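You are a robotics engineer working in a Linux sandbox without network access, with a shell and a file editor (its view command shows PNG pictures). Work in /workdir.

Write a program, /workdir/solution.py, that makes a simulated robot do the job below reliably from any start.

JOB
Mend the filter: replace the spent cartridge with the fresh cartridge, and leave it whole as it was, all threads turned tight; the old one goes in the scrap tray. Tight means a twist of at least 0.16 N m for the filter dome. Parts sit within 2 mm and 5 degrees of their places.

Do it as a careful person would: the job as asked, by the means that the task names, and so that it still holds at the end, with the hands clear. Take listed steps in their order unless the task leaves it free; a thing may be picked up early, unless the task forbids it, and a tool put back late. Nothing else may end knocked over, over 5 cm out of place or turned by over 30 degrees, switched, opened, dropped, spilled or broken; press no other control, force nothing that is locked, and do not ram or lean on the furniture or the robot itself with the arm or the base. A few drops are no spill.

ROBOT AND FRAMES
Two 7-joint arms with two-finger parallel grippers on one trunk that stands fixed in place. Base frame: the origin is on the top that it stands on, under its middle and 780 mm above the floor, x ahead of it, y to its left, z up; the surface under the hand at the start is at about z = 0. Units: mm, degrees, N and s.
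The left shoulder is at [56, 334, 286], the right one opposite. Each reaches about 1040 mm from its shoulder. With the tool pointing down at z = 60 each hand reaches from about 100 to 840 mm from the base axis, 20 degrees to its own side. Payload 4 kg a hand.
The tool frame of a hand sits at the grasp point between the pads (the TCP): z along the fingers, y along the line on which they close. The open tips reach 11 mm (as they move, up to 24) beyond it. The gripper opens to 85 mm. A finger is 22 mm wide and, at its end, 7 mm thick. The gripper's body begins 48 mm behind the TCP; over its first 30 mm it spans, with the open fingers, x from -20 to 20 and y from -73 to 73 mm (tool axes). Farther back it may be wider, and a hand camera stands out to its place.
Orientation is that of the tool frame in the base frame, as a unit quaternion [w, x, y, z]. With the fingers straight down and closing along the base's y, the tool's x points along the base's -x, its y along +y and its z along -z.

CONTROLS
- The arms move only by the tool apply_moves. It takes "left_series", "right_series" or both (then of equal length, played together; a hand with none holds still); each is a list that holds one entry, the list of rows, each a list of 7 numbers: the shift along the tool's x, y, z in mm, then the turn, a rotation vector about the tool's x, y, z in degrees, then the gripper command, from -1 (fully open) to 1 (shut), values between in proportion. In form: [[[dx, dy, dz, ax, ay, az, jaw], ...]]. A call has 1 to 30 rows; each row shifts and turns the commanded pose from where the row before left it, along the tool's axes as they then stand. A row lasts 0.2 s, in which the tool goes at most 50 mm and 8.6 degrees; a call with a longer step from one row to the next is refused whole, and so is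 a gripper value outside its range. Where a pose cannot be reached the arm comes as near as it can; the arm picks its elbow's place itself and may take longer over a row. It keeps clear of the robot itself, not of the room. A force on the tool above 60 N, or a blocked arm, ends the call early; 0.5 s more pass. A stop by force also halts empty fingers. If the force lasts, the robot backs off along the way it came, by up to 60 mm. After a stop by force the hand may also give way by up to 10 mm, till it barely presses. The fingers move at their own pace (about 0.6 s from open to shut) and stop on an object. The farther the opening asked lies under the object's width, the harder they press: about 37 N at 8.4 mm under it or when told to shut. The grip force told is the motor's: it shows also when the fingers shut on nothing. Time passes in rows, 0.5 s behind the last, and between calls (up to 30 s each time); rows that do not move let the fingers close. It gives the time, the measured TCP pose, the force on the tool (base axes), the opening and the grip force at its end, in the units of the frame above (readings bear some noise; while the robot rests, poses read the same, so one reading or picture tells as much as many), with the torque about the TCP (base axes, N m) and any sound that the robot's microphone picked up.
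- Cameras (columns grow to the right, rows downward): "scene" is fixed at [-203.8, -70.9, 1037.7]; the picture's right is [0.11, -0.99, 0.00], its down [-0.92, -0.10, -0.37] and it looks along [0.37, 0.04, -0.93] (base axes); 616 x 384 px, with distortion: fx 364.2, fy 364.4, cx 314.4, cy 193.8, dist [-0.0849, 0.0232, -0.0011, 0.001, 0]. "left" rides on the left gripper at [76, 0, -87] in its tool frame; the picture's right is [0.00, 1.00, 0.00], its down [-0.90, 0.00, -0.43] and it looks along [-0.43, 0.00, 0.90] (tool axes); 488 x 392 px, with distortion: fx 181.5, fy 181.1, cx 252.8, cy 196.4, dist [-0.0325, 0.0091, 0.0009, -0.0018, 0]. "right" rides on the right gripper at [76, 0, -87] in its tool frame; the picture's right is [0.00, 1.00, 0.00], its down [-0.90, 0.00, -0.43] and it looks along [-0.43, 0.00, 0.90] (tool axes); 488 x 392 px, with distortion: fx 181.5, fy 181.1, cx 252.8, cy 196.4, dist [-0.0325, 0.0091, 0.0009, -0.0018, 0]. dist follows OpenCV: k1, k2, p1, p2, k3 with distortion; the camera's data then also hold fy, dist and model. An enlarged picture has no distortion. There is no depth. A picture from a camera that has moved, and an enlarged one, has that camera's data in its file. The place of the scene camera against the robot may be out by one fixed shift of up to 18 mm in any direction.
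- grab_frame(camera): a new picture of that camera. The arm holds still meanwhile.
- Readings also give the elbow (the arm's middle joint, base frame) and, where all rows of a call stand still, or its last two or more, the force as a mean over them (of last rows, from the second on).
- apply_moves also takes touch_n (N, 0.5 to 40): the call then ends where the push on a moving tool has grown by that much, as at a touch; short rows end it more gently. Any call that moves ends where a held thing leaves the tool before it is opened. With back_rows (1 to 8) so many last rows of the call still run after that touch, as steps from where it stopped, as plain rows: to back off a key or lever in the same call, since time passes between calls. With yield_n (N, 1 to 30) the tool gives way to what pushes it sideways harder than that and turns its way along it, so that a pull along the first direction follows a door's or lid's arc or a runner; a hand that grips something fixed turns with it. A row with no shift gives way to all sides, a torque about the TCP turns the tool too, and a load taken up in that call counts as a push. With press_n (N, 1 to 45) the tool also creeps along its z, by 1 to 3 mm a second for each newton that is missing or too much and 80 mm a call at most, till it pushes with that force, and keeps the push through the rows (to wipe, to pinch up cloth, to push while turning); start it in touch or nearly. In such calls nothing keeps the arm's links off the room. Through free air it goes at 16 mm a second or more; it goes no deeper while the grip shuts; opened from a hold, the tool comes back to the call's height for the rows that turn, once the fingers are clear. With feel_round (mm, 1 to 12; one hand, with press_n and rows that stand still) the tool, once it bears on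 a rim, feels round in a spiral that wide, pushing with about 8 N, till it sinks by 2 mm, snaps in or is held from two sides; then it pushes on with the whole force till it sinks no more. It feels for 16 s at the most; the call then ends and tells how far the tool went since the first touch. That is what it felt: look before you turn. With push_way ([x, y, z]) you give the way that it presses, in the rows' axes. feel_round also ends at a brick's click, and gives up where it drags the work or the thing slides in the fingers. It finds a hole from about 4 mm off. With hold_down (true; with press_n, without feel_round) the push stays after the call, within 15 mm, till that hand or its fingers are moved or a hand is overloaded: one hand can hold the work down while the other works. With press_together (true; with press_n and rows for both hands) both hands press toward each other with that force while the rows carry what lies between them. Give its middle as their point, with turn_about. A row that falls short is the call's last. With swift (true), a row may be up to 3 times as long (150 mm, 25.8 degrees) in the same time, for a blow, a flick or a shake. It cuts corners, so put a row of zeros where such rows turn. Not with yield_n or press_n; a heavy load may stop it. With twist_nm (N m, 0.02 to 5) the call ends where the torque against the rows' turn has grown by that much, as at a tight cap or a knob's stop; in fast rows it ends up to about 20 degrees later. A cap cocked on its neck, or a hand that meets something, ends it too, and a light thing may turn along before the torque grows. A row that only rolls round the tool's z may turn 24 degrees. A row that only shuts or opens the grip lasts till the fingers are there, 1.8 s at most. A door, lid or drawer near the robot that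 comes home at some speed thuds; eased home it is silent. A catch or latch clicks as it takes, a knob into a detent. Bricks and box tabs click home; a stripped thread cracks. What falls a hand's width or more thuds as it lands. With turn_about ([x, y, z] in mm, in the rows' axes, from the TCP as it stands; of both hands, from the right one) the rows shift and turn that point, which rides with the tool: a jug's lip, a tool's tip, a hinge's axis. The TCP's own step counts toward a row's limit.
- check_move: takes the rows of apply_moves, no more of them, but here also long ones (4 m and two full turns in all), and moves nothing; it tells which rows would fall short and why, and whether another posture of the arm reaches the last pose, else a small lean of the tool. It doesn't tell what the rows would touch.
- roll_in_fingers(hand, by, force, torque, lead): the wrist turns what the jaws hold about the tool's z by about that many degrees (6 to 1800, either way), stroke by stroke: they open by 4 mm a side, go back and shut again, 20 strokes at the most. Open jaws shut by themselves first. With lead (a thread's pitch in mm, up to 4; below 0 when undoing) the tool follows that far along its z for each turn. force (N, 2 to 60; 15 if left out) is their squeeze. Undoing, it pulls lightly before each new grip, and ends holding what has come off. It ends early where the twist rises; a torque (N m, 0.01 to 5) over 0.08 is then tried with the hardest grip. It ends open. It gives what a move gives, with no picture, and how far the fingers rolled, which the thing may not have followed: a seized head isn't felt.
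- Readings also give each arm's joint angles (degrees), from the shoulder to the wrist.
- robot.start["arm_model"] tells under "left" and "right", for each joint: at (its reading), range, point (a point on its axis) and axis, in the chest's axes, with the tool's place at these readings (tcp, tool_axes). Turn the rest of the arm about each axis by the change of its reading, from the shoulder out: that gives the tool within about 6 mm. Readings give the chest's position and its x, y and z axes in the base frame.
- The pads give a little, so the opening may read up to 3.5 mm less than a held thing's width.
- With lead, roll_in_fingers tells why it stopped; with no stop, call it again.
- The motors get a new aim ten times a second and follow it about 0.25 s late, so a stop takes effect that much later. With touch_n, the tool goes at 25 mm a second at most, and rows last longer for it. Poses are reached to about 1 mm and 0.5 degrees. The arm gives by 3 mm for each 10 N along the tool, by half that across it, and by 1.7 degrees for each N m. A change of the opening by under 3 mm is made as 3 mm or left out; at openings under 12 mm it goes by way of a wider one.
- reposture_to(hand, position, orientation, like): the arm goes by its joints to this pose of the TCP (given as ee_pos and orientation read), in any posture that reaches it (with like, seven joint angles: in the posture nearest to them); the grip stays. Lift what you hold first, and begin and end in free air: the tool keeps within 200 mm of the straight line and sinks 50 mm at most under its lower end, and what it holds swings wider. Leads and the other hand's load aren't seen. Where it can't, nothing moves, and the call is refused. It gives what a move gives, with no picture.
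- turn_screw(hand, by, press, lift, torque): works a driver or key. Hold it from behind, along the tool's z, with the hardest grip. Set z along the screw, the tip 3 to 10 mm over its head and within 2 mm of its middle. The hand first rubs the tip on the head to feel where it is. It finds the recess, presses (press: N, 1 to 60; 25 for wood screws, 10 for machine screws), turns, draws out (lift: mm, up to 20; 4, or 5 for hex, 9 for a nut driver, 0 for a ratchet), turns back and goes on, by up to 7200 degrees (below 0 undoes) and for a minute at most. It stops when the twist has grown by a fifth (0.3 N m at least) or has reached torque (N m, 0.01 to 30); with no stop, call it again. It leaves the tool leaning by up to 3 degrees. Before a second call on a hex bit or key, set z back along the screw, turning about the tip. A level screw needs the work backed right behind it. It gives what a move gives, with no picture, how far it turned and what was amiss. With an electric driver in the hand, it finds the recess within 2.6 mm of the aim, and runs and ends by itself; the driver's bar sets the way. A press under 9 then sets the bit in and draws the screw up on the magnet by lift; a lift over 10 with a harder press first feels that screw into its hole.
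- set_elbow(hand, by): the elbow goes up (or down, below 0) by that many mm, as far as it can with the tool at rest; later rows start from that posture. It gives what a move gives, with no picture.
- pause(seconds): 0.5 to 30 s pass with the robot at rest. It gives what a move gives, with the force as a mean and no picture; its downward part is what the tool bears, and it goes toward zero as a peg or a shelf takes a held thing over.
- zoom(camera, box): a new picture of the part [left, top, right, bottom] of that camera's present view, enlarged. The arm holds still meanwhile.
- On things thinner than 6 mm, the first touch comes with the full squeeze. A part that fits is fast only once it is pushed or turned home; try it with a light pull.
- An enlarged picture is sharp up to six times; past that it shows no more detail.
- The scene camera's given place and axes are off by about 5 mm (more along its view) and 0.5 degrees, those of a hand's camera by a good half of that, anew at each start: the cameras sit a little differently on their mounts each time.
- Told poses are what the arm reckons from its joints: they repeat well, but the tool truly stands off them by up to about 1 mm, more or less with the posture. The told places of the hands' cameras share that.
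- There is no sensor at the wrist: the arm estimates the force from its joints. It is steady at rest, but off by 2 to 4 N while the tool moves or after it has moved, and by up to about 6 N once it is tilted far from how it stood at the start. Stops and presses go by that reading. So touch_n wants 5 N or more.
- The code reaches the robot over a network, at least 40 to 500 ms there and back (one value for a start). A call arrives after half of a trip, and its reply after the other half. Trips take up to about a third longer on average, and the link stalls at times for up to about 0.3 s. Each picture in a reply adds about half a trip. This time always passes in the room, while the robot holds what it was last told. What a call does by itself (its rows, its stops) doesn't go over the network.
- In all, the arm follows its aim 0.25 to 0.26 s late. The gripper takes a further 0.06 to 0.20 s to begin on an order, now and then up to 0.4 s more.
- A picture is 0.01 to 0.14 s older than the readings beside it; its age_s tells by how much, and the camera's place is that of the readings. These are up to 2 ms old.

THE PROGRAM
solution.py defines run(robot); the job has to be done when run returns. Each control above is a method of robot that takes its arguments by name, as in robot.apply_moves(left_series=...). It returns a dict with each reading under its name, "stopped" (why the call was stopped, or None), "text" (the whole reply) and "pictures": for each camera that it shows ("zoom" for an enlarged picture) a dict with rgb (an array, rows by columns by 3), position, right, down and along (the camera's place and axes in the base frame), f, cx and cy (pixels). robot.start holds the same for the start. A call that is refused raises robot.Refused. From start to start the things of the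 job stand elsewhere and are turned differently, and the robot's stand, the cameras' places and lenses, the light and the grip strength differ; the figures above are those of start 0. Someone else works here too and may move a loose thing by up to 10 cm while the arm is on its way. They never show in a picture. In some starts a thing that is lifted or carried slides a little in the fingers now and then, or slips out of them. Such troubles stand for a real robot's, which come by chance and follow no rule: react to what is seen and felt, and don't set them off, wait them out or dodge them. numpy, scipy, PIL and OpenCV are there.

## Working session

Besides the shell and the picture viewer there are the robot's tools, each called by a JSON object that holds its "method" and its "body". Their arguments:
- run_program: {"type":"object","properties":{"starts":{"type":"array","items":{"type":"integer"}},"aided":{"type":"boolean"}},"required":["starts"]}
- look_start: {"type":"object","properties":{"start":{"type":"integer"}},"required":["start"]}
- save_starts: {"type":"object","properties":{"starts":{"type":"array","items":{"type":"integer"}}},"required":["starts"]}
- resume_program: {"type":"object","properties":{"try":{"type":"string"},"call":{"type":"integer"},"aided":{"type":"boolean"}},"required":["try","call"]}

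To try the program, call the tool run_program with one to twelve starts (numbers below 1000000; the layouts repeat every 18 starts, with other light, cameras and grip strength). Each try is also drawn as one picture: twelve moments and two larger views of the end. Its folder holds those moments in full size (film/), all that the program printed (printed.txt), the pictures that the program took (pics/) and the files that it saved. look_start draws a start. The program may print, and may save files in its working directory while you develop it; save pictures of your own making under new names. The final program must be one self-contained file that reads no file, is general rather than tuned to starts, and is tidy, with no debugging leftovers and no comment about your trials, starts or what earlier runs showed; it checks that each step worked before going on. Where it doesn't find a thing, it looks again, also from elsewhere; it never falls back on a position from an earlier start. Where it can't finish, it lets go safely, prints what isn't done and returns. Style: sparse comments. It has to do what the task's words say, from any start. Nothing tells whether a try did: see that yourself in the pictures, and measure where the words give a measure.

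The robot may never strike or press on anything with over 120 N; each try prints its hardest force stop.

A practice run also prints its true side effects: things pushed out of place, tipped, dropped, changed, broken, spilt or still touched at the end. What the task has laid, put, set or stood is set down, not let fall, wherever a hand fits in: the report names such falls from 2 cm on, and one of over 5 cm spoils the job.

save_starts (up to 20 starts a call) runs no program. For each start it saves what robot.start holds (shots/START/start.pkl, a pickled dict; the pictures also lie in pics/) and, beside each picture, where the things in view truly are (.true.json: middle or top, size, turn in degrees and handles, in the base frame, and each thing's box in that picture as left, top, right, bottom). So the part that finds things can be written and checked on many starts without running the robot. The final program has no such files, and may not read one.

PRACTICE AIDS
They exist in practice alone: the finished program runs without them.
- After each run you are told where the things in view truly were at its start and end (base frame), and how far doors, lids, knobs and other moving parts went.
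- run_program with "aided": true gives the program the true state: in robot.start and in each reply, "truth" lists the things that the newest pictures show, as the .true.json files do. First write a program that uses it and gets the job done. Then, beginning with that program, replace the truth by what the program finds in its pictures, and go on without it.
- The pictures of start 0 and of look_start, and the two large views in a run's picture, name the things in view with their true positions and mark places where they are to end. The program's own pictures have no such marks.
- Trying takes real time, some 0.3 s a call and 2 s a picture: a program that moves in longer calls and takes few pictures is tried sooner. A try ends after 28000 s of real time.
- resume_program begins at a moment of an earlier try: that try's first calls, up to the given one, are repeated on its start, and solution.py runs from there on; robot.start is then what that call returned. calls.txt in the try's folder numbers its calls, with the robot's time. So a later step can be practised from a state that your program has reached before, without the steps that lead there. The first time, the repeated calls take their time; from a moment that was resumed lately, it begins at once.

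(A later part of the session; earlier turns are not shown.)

```bash
cd /workdir && cut -c1-200 runs/019_start19/log.txt | grep -v "travel" | sed -n 1,220p
```

```text
    0 > find_base
    8   - swing (450, 470, 380) (-20, 14, 0, 74, 0, 92) = None j [-20, 13, 0, 77, 0, 89, 19] [450.3, 470.5, 380.3, -0.1, 0.0, 0.1]
   22   - swing (150, 0, 380) (70, 5, 0, 88, 0, 87) = None j [63, 4, -12, 88, 1, 87, -75] [149.8, 0.2, 379.7, -0.1, -0.1, 0.1]
   31 > take_stock
   31   > calibrate
   52   mount right [-1.8, 0.9, -5.3, -0.3, -0.1, -0.1] 0.94 [118.0, -4.8, 0.0] -90.1
   58   - check_base = (0.18, -0.11) 0.95 [117.8, -4.9, 0.0] -90.2 TRUE yaw -90.0
   60 > search fresh
   68   - sight fresh [193.1, -171.6, 0.0] [0.0, 0.0, 1.0] = (0.85, [193.0, -172.6, 0.0], [0.0, 0.0, 1.0]) TRUE mid [192.0, -173.0, 31.0] tilt 0 foot_z 0.0
   68 > unscrew
   72   - check_base = (0.27, 0.20) 0.95 [117.7, -4.6, 0.0] -90.0 TRUE yaw -90.0
   72   > feel_top
   77     - feel [117.7, -4.6, 154.0, 0.0, 0.0, -0.0] 7 2 = True [117.6, -4.0, 162.4, -0.3, 0.0, 0.0] F [1.2, -1.3, -0.6]
   79   < feel_top = 162.40 
   87   - feel [117.7, -4.6, 103.0, 0.0, 0.0, -60.6] 10 5 = False [118.0, -4.7, 103.1, 0.0, 0.2, -60.4] F [-0.2, -0.8, 1.5]
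  100     - check_base = (0.20, 0.06) 0.92 [117.9, -4.6, 0.0] -90.0 TRUE yaw -90.0
  100   - twist 10.00 4.00 = (10.00, 0.06, None) z 103.5 h -51 F 12.4 T -0.29
  105     - check_base = (0.08, -0.00) 0.92 [117.9, -4.5, 0.0] -90.0 TRUE yaw -90.0
  105   - twist 30.00 4.00 = (30.00, -0.00, None) z 103.8 h -21 F 10.4 T 0.06
  113     - check_base = (0.18, -0.04) 0.93 [117.8, -4.6, 0.0] -90.0 TRUE yaw -90.0
  113   - twist 90.00 4.00 = (90.00, -0.04, None) z 104.4 h 69 F 12.6 T 0.19
  118     - check_base = (0.21, 0.05) 0.84 [117.7, -4.8, 0.0] -90.0 TRUE yaw -90.0
  118   - twist 50.00 1.50 = (50.00, 0.05, None) z 104.8 h 119 F 5.2 T -0.01
  140     - check_base = (1.18, 0.97) 0.85 [118.9, -4.7, 0.0] -89.0 TRUE yaw -89.0
  140   - twist 90 1.50 = (90.00, 0.97, None) z 105.6 h 29 F 4.1 T -0.04
  146     - check_base = (0.34, 0.44) 0.83 [119.0, -4.4, 0.0] -88.6 TRUE yaw -88.0
  146   - twist 90 1.50 = (90.00, 0.44, None) z 106.3 h 119 F 4.9 T -0.04
  163     - check_base = (0.71, -0.00) 0.86 [119.7, -4.5, 0.0] -88.6 TRUE yaw -88.0
  163   - twist 90 1.50 = (90.00, -0.00, None) z 107.5 h 29 F 5.7 T 0.05
  169     - check_base = (0.72, 0.04) 0.84 [119.0, -4.4, 0.0] -88.5 TRUE yaw -88.0
  169   - twist 90 1.50 = (90.00, 0.04, None) z 108.1 h 119 F 6.3 T 0.03
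  186     - check_base = (0.01, -0.54) 0.86 [119.0, -4.4, 0.0] -89.1 TRUE yaw -89.0
  186   - twist 90 1.50 = (90.00, -0.54, None) z 108.8 h 29 F 5.9 T 0.05
  192     - check_base = (0.55, 0.15) 0.85 [118.5, -4.2, 0.0] -88.9 TRUE yaw -89.0
  192   - twist 90 1.50 = (90.00, 0.15, None) z 109.6 h 119 F 4.9 T 0.03
  209     - check_base = (0.30, -0.08) 0.86 [118.7, -4.0, 0.0] -89.0 TRUE yaw -89.0
  209   - twist 90 1.50 = (90.00, -0.08, None) z 109.9 h 29 F 4.0 T 0.19
  215     - check_base = (0.25, 0.02) 0.84 [118.5, -4.0, 0.0] -89.0 TRUE yaw -89.0
  215   - twist 90 1.50 = (90.00, 0.02, None) z 109.7 h 119 F -0.2 T -0.05
  215   > let_go
  219 > take dome aside
  219   > plan dome aside
  219   < plan = (aside, [118.5, -4.0, 109.0, 0.0, 0.0, 9.3], load(slant 0 foot [ 0.  0. 83.])) 
  226   - check_base = (0.61, 0.00) 0.95 [119.0, -4.4, 0.0] -89.0 TRUE yaw -89.0
  228   - sight dome [118.5, -4.0, 26.0] [0.0, 0.0, 1.0] True = (0.59, [119.4, -4.0, 26.0], [0.0, 0.0, 1.0]) TRUE mid [118.0, -4.0, 85.0] tilt 0 foot_z 26.0
  237   - feel [119.4, -4.0, 109.0, 0.0, 0.0, 9.3] 10 5 = False [119.1, -4.2, 109.2, 0.1, -0.2, 9.4] F [2.2, 0.5, 0.7]
  242   - check_base = (0.13, 0.06) 0.91 [119.0, -4.2, 0.0] -88.9 TRUE yaw -89.0
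  245   - check_base = (0.35, -0.07) 0.95 [119.2, -3.9, 0.0] -89.0 TRUE yaw -89.0
  245 < take = aside 
  245 > put aside
  254   - look_in_hand = None load(slant 0 foot [ 0.  -0.  82.8]) foot [189.2, -73.7, 44.3] TRUE mid [187.0, -74.0, 103.0] tilt 0 foot_z 44.0
  254   > lower [189.2, -73.9, 0.0] -7.13 aside
  264     - feel [189.2, -73.9, 104.8, 0.0, -0.0, -7.1] 8 5 = False [189.7, -74.5, 104.5, 0.0, -0.1, -7.1] F [-0.8, -0.4, -2.8]
  273     - feel [189.2, -73.9, 72.8, 0.0, -0.0, -7.1] 6 2.50 = True [189.1, -74.7, 83.2, 0.0, -0.1, -7.1] F [0.7, 1.6, -0.2]
  274     - look_in_hand = None load(slant 0 foot [-0.  -0.  83.3]) foot [189.4, -74.7, -0.1] TRUE mid [188.0, -75.0, 59.0] tilt 0 foot_z 0.0
  274   > let_go
  280   - sight dome [189.4, -74.7, -0.1] [-0.0, 0.0, 1.0] = (0.55, [188.4, -75.0, 0.0], [0.0, 0.0, 1.0]) TRUE mid [188.0, -75.0, 59.0] tilt 0 foot_z 0.0
  280 > take brass aside
  280   > plan brass aside
  280   < plan = (aside, [119.2, -3.9, 111.0, 0.0, 0.0, -0.8], load(slant 0 foot [ 0.  0. 34.])) 
  285   - check_base = (0.38, 0.01) 0.95 [118.9, -4.1, 0.0] -89.0 TRUE yaw -89.0
  286   - sight brass [119.2, -3.9, 77.0] [0.0, 0.0, 1.0] True = (0.83, [118.5, -4.2, 77.0], [0.0, 0.0, 1.0]) TRUE mid [118.0, -5.0, 89.0] tilt 0 foot_z 77.0
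  296   - feel [118.5, -4.2, 111.0, 0.0, 0.0, -0.8] 10 5 = False [117.9, -4.5, 111.0, -0.1, -0.1, -0.8] F [-0.1, -1.2, -1.4]
  305   - check_base = (0.19, 0.03) 0.95 [118.8, -4.0, 0.0] -88.9 TRUE yaw -89.0
  307 < take = aside 
  307 > put aside
  315   - look_in_hand = None load(slant 0 foot [ 0.   0.  35.4]) foot [188.4, 65.7, 42.7] TRUE mid [188.0, 65.0, 56.0] tilt 0 foot_z 44.0
  315   > lower [188.8, 66.0, 0.0] 1.64 aside
  324     - feel [188.8, 66.0, 57.4, 0.0, 0.0, 1.6] 8 5 = False [188.9, 65.7, 56.9, -0.1, 0.0, 1.9] F [-0.2, 2.7, -0.5]
  334     - feel [188.8, 66.0, 25.4, 0.0, 0.0, 1.6] 6 2.50 = True [188.0, 66.1, 33.9, 0.0, 0.0, 1.5] F [1.7, 0.1, 0.2]
  335     - look_in_hand = None load(slant 0 foot [ 0.   0.  35.4]) foot [188.2, 66.2, -1.5] TRUE mid [188.0, 66.0, 12.0] tilt 0 foot_z 0.0
  335   > let_go
  340   - sight brass [188.2, 66.2, -1.6] [0.0, 0.0, 1.0] = (0.85, [188.2, 66.2, 0.0], [0.0, 0.0, 1.0]) TRUE mid [188.0, 66.0, 12.0] tilt 0 foot_z 0.0
  340 > take spent tray
  340   > plan spent tray
  340   < plan = (tray, [118.8, -4.0, 78.0, 0.0, 0.0, 9.2], load(slant 0 foot [ 0.  0. 56.])) 
  344   - check_base = (0.43, -0.08) 0.96 [119.1, -4.2, 0.0] -89.0 TRUE yaw -89.0
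  346   - sight spent [118.8, -4.0, 22.0] [0.0, 0.0, 1.0] True = (0.80, [118.7, -4.1, 22.0], [0.0, 0.0, 1.0]) TRUE mid [118.0, -5.0, 53.0] tilt 0 foot_z 22.0
  356   - feel [118.7, -4.1, 78.0, 0.0, 0.0, 9.2] 10 5 = False [118.3, -3.3, 77.5, -0.0, -0.1, 9.2] F [2.2, 0.3, -0.2]
  363   - check_base = (0.25, 0.14) 0.94 [118.9, -4.1, 0.0] -88.9 TRUE yaw -89.0
  365 < take = tray 
  365 > put tray
  373   - look_in_hand = None load(slant 0 foot [ 0.  0. 57.]) foot [87.8, 198.1, 43.6] TRUE mid [87.0, 197.0, 76.0] tilt 0 foot_z 45.0
  373   > lower [87.9, 198.5, 4.0] 36.57 tray
  382     - feel [87.9, 198.5, 83.0, 0.0, -0.0, 36.6] 8 5 = False [88.2, 198.9, 82.8, -0.1, 0.3, 36.7] F [-0.2, -0.7, 1.2]
  390     - feel [87.9, 198.5, 51.0, 0.0, -0.0, 36.6] 6 2.50 = True [87.8, 199.0, 60.1, 0.0, 0.1, 36.4] F [-0.6, -0.3, 1.9]
  391     - look_in_hand = None load(slant 0 foot [ 0.  -0.  56.9]) foot [87.9, 199.0, 3.2] TRUE mid [87.0, 198.0, 35.0] tilt 0 foot_z 4.0
  391   > let_go
  395   - sight spent [87.1, 198.1, 3.2] [0.0, 0.0, 1.0] = (0.78, [87.0, 197.9, 4.0], [0.0, 0.0, 1.0]) TRUE mid [86.0, 198.0, 35.0] tilt 0 foot_z 4.0
  395 > take fresh seat
  395   > plan fresh seat
  407     - swing (450, -470, 380) (-20, 14, 0, 74, 0, 92) = None j [-20, 13, 0, 77, 0, 89, 19] [450.0, -470.6, 379.8, 0.0, 0.1, 0.0]
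  414     - swing (150, 0, 380) (70, 5, 0, 88, 0, 87) = None j [65, 4, -9, 88, 0, 87, -75] [150.3, 0.1, 379.9, -0.0, -0.1, 0.1]
  414     > calibrate
  436     mount left [0.0, -0.4, 1.9, -0.3, -0.2, -0.1] 0.93 [118.3, -4.4, 0.0] -88.9
  436   < plan = (seat, [193.0, -172.6, 56.0, 0.0, 0.0, -74.9], load(slant 0 foot [ 0.  0. 56.])) 
  447   - sight fresh [193.0, -172.6, 0.0] [0.0, 0.0, 1.0] False = (0.83, [191.8, -172.6, 0.0], [0.0, 0.0, 1.0]) TRUE mid [192.0, -173.0, 31.0] tilt 0 foot_z 0.0
  453   - feel [191.8, -172.6, 56.0, 0.0, 0.0, -74.9] 10 5 = False [191.6, -172.1, 55.3, -0.1, -0.1, -74.7] F [-0.5, 1.3, 1.2]
  462 < take = seat 
  462 > put seat
  472   - check_base = (0.64, 0.03) 0.89 [118.3, -3.7, 0.0] -88.8 TRUE yaw -89.0
  474   - look_in_hand = None load(slant 0 foot [-0.   0.  57.4]) foot [118.3, -4.3, 52.6] TRUE mid [119.0, -5.0, 85.0] tilt 0 foot_z 54.0
  474   > lower [118.3, -3.7, 22.0] -19.58 seat
  485     - feel [118.3, -3.7, 69.4, 0.0, -0.0, -19.6] 6 2.50 = True [118.2, -4.0, 78.5, 0.1, 0.0, -19.9] F [-0.5, 1.3, 2.3]
  487     - look_in_hand = None load(slant -0 foot [-0.   0.  56.6]) foot [118.2, -3.9, 21.9] TRUE mid [119.0, -4.0, 53.0] tilt 0 foot_z 22.0
  487   > let_go
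  491   - check_base = (0.44, -0.06) 0.91 [117.9, -3.9, 0.0] -88.9 TRUE yaw -89.0
  493   - sight fresh [117.9, -3.9, 22.0] [0.0, 0.0, 1.0] = (0.79, [118.3, -4.4, 22.0], [0.0, 0.0, 1.0]) TRUE mid [119.0, -4.0, 53.0] tilt 0 foot_z 22.0
  493 > take brass seat
  493   > plan brass seat
  493   < plan = (seat, [188.2, 66.2, 34.0, 0.0, 0.0, 6.3], load(slant 0 foot [ 0.  0. 34.])) 
  498   - sight brass [188.2, 66.2, 0.0] [0.0, 0.0, 1.0] False = (0.88, [187.5, 66.1, 0.0], [0.0, 0.0, 1.0]) TRUE mid [188.0, 66.0, 12.0] tilt 0 foot_z 0.0
  508   - feel [187.5, 66.1, 34.0, 0.0, 0.0, 6.3] 10 5 = False [187.2, 65.8, 34.0, -0.2, 0.4, 6.7] F [-0.2, 2.0, 1.2]
  518 < take = seat 
  518 > put seat
  524   - check_base = (0.48, -0.00) 0.91 [118.4, -3.8, 0.0] -88.9 TRUE yaw -89.0
  526   - look_in_hand = None load(slant 0 foot [ 0.  0. 34.]) foot [118.2, -3.9, 100.0] TRUE mid [118.0, -4.0, 112.0] tilt 0 foot_z 100.0
  526   > lower [118.4, -3.8, 77.0] -29.62 seat
  531     - feel [118.4, -3.8, 101.0, 0.0, 0.0, -29.6] 6 2.50 = True [118.6, -3.8, 110.9, 0.0, 0.0, -29.7] F [-0.7, 1.2, 2.5]
  532     - look_in_hand = None load(slant 0 foot [ 0.  0. 34.]) foot [118.6, -3.8, 76.9] TRUE mid [118.0, -4.0, 89.0] tilt 0 foot_z 77.0
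  532   > let_go
  537   - check_base = (0.08, -0.02) 0.92 [118.4, -3.8, 0.0] -88.9 TRUE yaw -89.0
  538   - sight brass [118.4, -3.8, 77.0] [0.0, 0.0, 1.0] = (0.88, [118.6, -3.7, 77.0], [0.0, 0.0, 1.0]) TRUE mid [118.0, -4.0, 89.0] tilt 0 foot_z 77.0
  538 > take dome seat
  538   > plan dome seat
  538   < plan = (seat, [188.4, -75.0, 83.0, 0.0, 0.0, -22.1], load(slant 0 foot [ 0.  0. 83.])) 
  543   - sight dome [188.4, -75.0, 0.0] [0.0, 0.0, 1.0] False = (0.59, [187.7, -74.6, 0.0], [0.0, 0.0, 1.0]) TRUE mid [188.0, -75.0, 59.0] tilt 0 foot_z 0.0
  554   - feel [187.7, -74.6, 83.0, 0.0, 0.0, -22.1] 10 5 = False [187.0, -74.8, 82.8, -0.0, 0.1, -22.3] F [-0.2, 0.8, 3.0]
  561 < take = seat 
  561 > put seat
  568   - check_base = (0.29, 0.02) 0.89 [118.1, -3.8, 0.0] -88.9 TRUE yaw -89.0
  569   - look_in_hand = None load(slant -0 foot [-0.   0.  83.6]) foot [118.4, -3.8, 116.1] TRUE mid [118.0, -4.0, 176.0] tilt 0 foot_z 117.0
  569   > lower [118.1, -3.8, 26.0] -19.54 seat
  580     - feel [118.1, -3.8, 131.6, 0.0, 0.0, -19.5] 8 5 = False [118.5, -3.9, 131.4, -0.1, -0.0, -19.5] F [0.6, 0.9, 0.6]
  590     - feel [118.1, -3.8, 99.6, 0.0, 0.0, -19.5] 6 2.50 = True [118.4, -4.6, 108.3, 0.0, 0.0, -19.5] F [-0.7, 0.4, 2.2]
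  591     - look_in_hand = None load(slant -0 foot [ 0.   0.  83.4]) foot [118.4, -4.6, 24.9] TRUE mid [118.0, -4.0, 85.0] tilt 0 foot_z 26.0
  591   > let_go
  597   - check_base = (0.37, 0.08) 0.91 [118.4, -3.6, 0.0] -88.8 TRUE yaw -89.0
  598   - sight dome [118.4, -3.6, 26.0] [0.0, 0.0, 1.0] = (0.59, [119.3, -5.1, 26.0], [0.0, 0.0, 1.0]) TRUE mid [118.0, -4.0, 85.0] tilt 0 foot_z 26.0
  598 > screw_on
  601   - check_base = (0.31, -0.01) 0.91 [118.4, -3.3, 0.0] -88.8 TRUE yaw -89.0
  610   - feel [118.4, -3.3, 109.0, 0.0, 0.0, 70.5] 10 5 = False [119.0, -3.4, 108.9, 0.2, 0.0, 70.4] F [0.0, 0.9, 1.7]
  624     - check_base = (1.70, -0.10) 0.81 [118.5, -5.0, 0.0] -88.9 TRUE yaw -89.0
  624   - twist -30 4 = (-30.00, -0.10, None) z 109.0 h 40 F 10.6 T -0.01
  629     - check_base = (0.12, 0.03) 0.89 [118.6, -5.0, 0.0] -88.9 TRUE yaw -89.0
  629   - twist -30 4 = (-30.00, 0.03, None) z 108.8 h 11 F 10.9 T 0.02
  634     - check_base = (1.26, 0.07) 0.86 [118.2, -3.8, 0.0] -88.8 TRUE yaw -89.0
  634   - twist -30 4 = (-30.00, 0.07, None) z 108.5 h -19 F 10.7 T 0.04
  639     - check_base = (0.02, 0.02) 0.91 [118.2, -3.9, 0.0] -88.8 TRUE yaw -89.0
  639   - twist -30 4 = (-30.00, 0.02, None) z 108.2 h -50 F 12.7 T 0.01
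  644     - check_base = (0.28, -0.17) 0.98 [118.3, -4.1, 0.0] -89.0 TRUE yaw -89.0
  644   - twist -30 4 = (-30.00, -0.17, None) z 108.0 h -80 F 13.0 T 0.01
  650     - check_base = (0.11, -0.02) 0.97 [118.2, -4.2, 0.0] -89.0 TRUE yaw -89.0
  650   - twist -30 4 = (-30.00, -0.02, None) z 107.8 h -110 F 13.8 T -0.06
  667     - check_base = (0.57, 0.01) 0.80 [118.5, -4.7, 0.0] -89.0 TRUE yaw -89.0
  667   - twist -30 4 = (-30.00, 0.01, None) z 106.9 h 40 F 10.8 T 0.02
  672     - check_base = (0.18, 0.11) 0.89 [118.6, -4.7, 0.0] -88.9 TRUE yaw -89.0
  672   - twist -30 4 = (-30.00, 0.11, None) z 106.9 h 10 F 10.4 T -0.03
  678     - check_base = (0.91, 0.06) 0.86 [118.5, -3.8, 0.0] -88.8 TRUE yaw -89.0
  678   - twist -30 4 = (-30.00, 0.06, None) z 106.5 h -19 F 10.7 T 0.0
  683     - check_base = (0.08, -0.03) 0.91 [118.5, -3.9, 0.0] -88.8 TRUE yaw -89.0
  683   - twist -30 4 = (-30.00, -0.03, None) z 106.2 h -49 F 10.5 T 0.02
  688     - check_base = (0.11, -0.28) 0.98 [118.4, -4.0, 0.0] -89.1 TRUE yaw -89.0
  688   - twist -30 4 = (-30.00, -0.28, None) z 106.0 h -79 F 11.5 T -0.12
  693     - check_base = (0.18, 0.16) 0.97 [118.2, -4.0, 0.0] -89.0 TRUE yaw -89.0
  693   - twist -30 4 = (-18.50, 0.16, stopped in row 6 (left hand): the torque grew by the amount ) z 105.9 h -98 F 1.7 T 0.01
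  697     - check_base = (0.11, 0.12) 0.97 [118.2, -4.1, 0.0] -88.8 TRUE yaw -89.0
  697   - twist -3.50 4.50 = (-3.50, 0.12, None) z 105.8 h -101 F 10.5 T 0.03
  700     - check_base = (0.01, 0.01) 0.97 [118.2, -4.1, 0.0] -88.8 TRUE yaw -89.0
  700   - twist -3.50 4.50 = (-3.50, 0.01, None) z 105.8 h -105 F 9.7 T -0.02
  715     - check_base = (0.23, -0.01) 0.87 [118.4, -4.1, 0.0] -88.8 TRUE yaw -89.0
  715   - twist -3.50 4.50 = (-3.50, -0.01, None) z 106.4 h 67 F 13.6 T -0.07
  720     - check_base = (0.45, -0.22) 0.79 [118.4, -4.5, 0.0] -89.1 TRUE yaw -89.0
  720   - twist -30 4 = (-30.00, -0.22, None) z 106.2 h 37 F 10.6 T -0.13
  727     - check_base = (0.23, 0.19) 0.91 [118.6, -4.3, 0.0] -88.9 TRUE yaw -89.0
  727   - twist -30 4 = (-30.00, 0.19, None) z 106.1 h 7 F 14.0 T -0.06
  732     - check_base = (0.85, -0.04) 0.85 [118.5, -3.5, 0.0] -88.9 TRUE yaw -89.0
  732   - twist -30 4 = (-30.00, -0.04, None) z 105.9 h -23 F 12.5 T -0.04
  737     - check_base = (0.23, 0.07) 0.90 [118.4, -3.3, 0.0] -88.8 TRUE yaw -89.0
  737   - twist -30 4 = (-30.00, 0.07, None) z 105.6 h -53 F 12.9 T 0.0
  743     - check_base = (0.43, -0.22) 0.98 [118.3, -3.7, 0.0] -89.1 TRUE yaw -89.0
  743   - twist -30 4 = (-30.00, -0.22, None) z 105.3 h -83 F 13.2 T -0.08
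  748     - check_base = (0.16, 0.12) 0.97 [118.2, -3.8, 0.0] -88.9 TRUE yaw -89.0
  748   - twist -26.50 4 = (-26.50, 0.12, None) z 105.3 h -109 F 14.0 T -0.03
  765     - check_base = (0.80, -0.09) 0.81 [118.4, -4.6, 0.0] -89.0 TRUE yaw -89.0
  765   - twist -30 4 = (-30.00, -0.09, None) z 104.6 h 40 F 13.0 T -0.07
  770     - check_base = (0.24, 0.09) 0.85 [118.5, -4.3, 0.0] -88.9 TRUE yaw -89.0
  770   - twist -30 4 = (-30.00, 0.09, None) z 104.4 h 11 F 13.0 T -0.03
  775     - check_base = (1.12, 0.02) 0.87 [118.4, -3.2, 0.0] -88.9 TRUE yaw -89.0
  775   - twist -30 4 = (-30.00, 0.02, None) z 104.2 h -19 F 13.5 T -0.05
  780     - check_base = (0.14, 0.05) 0.92 [118.2, -3.3, 0.0] -88.9 TRUE yaw -89.0
  780   - twist -30 4 = (-30.00, 0.05, None) z 103.9 h -50 F 12.9 T 0.01
  785     - check_base = (0.27, -0.13) 0.98 [118.2, -3.6, 0.0] -89.0 TRUE yaw -89.0
  785   - twist -30 4 = (-30.00, -0.13, None) z 103.6 h -79 F 12.6 T -0.09
  791     - check_base = (0.17, 0.58) 0.97 [118.4, -3.5, 0.0] -88.4 TRUE yaw -88.0
  791   - twist -30 4 = (-20.45, 0.58, stopped in row 8 (left hand): the torque grew by the amount ) z 103.6 h -100 F 1.4 T -0.21
  794     - check_base = (0.06, 0.01) 0.97 [118.4, -3.5, 0.0] -88.4 TRUE yaw -88.0
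  794   - twist -3.50 4.50 = (-3.50, 0.01, None) z 103.6 h -103 F 13.6 T 0.15
  798     - check_base = (0.19, 0.07) 0.97 [118.2, -3.5, 0.0] -88.4 TRUE yaw -88.0
  798   - twist -3.50 4.50 = (-3.50, 0.07, None) z 103.5 h -106 F 13.4 T 0.19
  818     - check_base = (0.22, -0.37) 0.86 [118.2, -3.8, 0.0] -88.7 TRUE yaw -89.0
  818   - twist -3.50 4.50 = (-3.50, -0.37, None) z 103.2 h 68 F 15.0 T 0.23
  821     - check_base = (0.33, 1.14) 0.82 [118.3, -3.5, 0.0] -87.6 TRUE yaw -88.0
  821   - twist -30 4 = (0.02, 1.14, stopped in row 3 (left hand): the torque grew by the amount ) z 103.2 h 67 F 2.1 T -0.2
  825     - check_base = (0.11, 0.06) 0.84 [118.3, -3.6, 0.0] -87.5 TRUE yaw -88.0
  825   - twist -3.50 4.50 = (-3.50, 0.06, None) z 103.1 h 65 F 14.5 T 0.21
  829     - check_base = (0.32, -0.49) 0.85 [118.5, -3.8, 0.0] -88.0 TRUE yaw -88.0
  829   - twist -3.50 4.50 = (-3.50, -0.49, None) z 103.1 h 61 F 13.5 T 0.32
  832     - check_base = (0.99, -3.79) 0.86 [118.8, -4.8, 0.0] -91.8 TRUE yaw -92.0
  832   - twist -3.50 4.50 = (-3.50, -3.79, None) z 103.0 h 57 F 13.0 T 0.34
  832   > realign
  832   > let_go
  837   > feel_top
  842     - feel [118.8, -4.8, 154.0, 0.0, 0.0, 56.6] 7 2 = True [119.0, -4.5, 162.0, 0.1, -0.1, 56.8] F [-0.4, 0.9, 1.9]
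  844   < feel_top = 162.00 
  844 > find_tray
  850 - sight spent [87.0, 197.9, 4.0] [0.0, 0.0, 1.0] = (0.78, [86.4, 196.9, 4.0], [0.0, 0.0, 1.0]) TRUE mid [86.0, 198.0, 35.0] tilt 0 foot_z 4.0
  850 PRINT Done: the fresh cartridge is in, the dome is tight, and the spent cartridge is in the tray.
```

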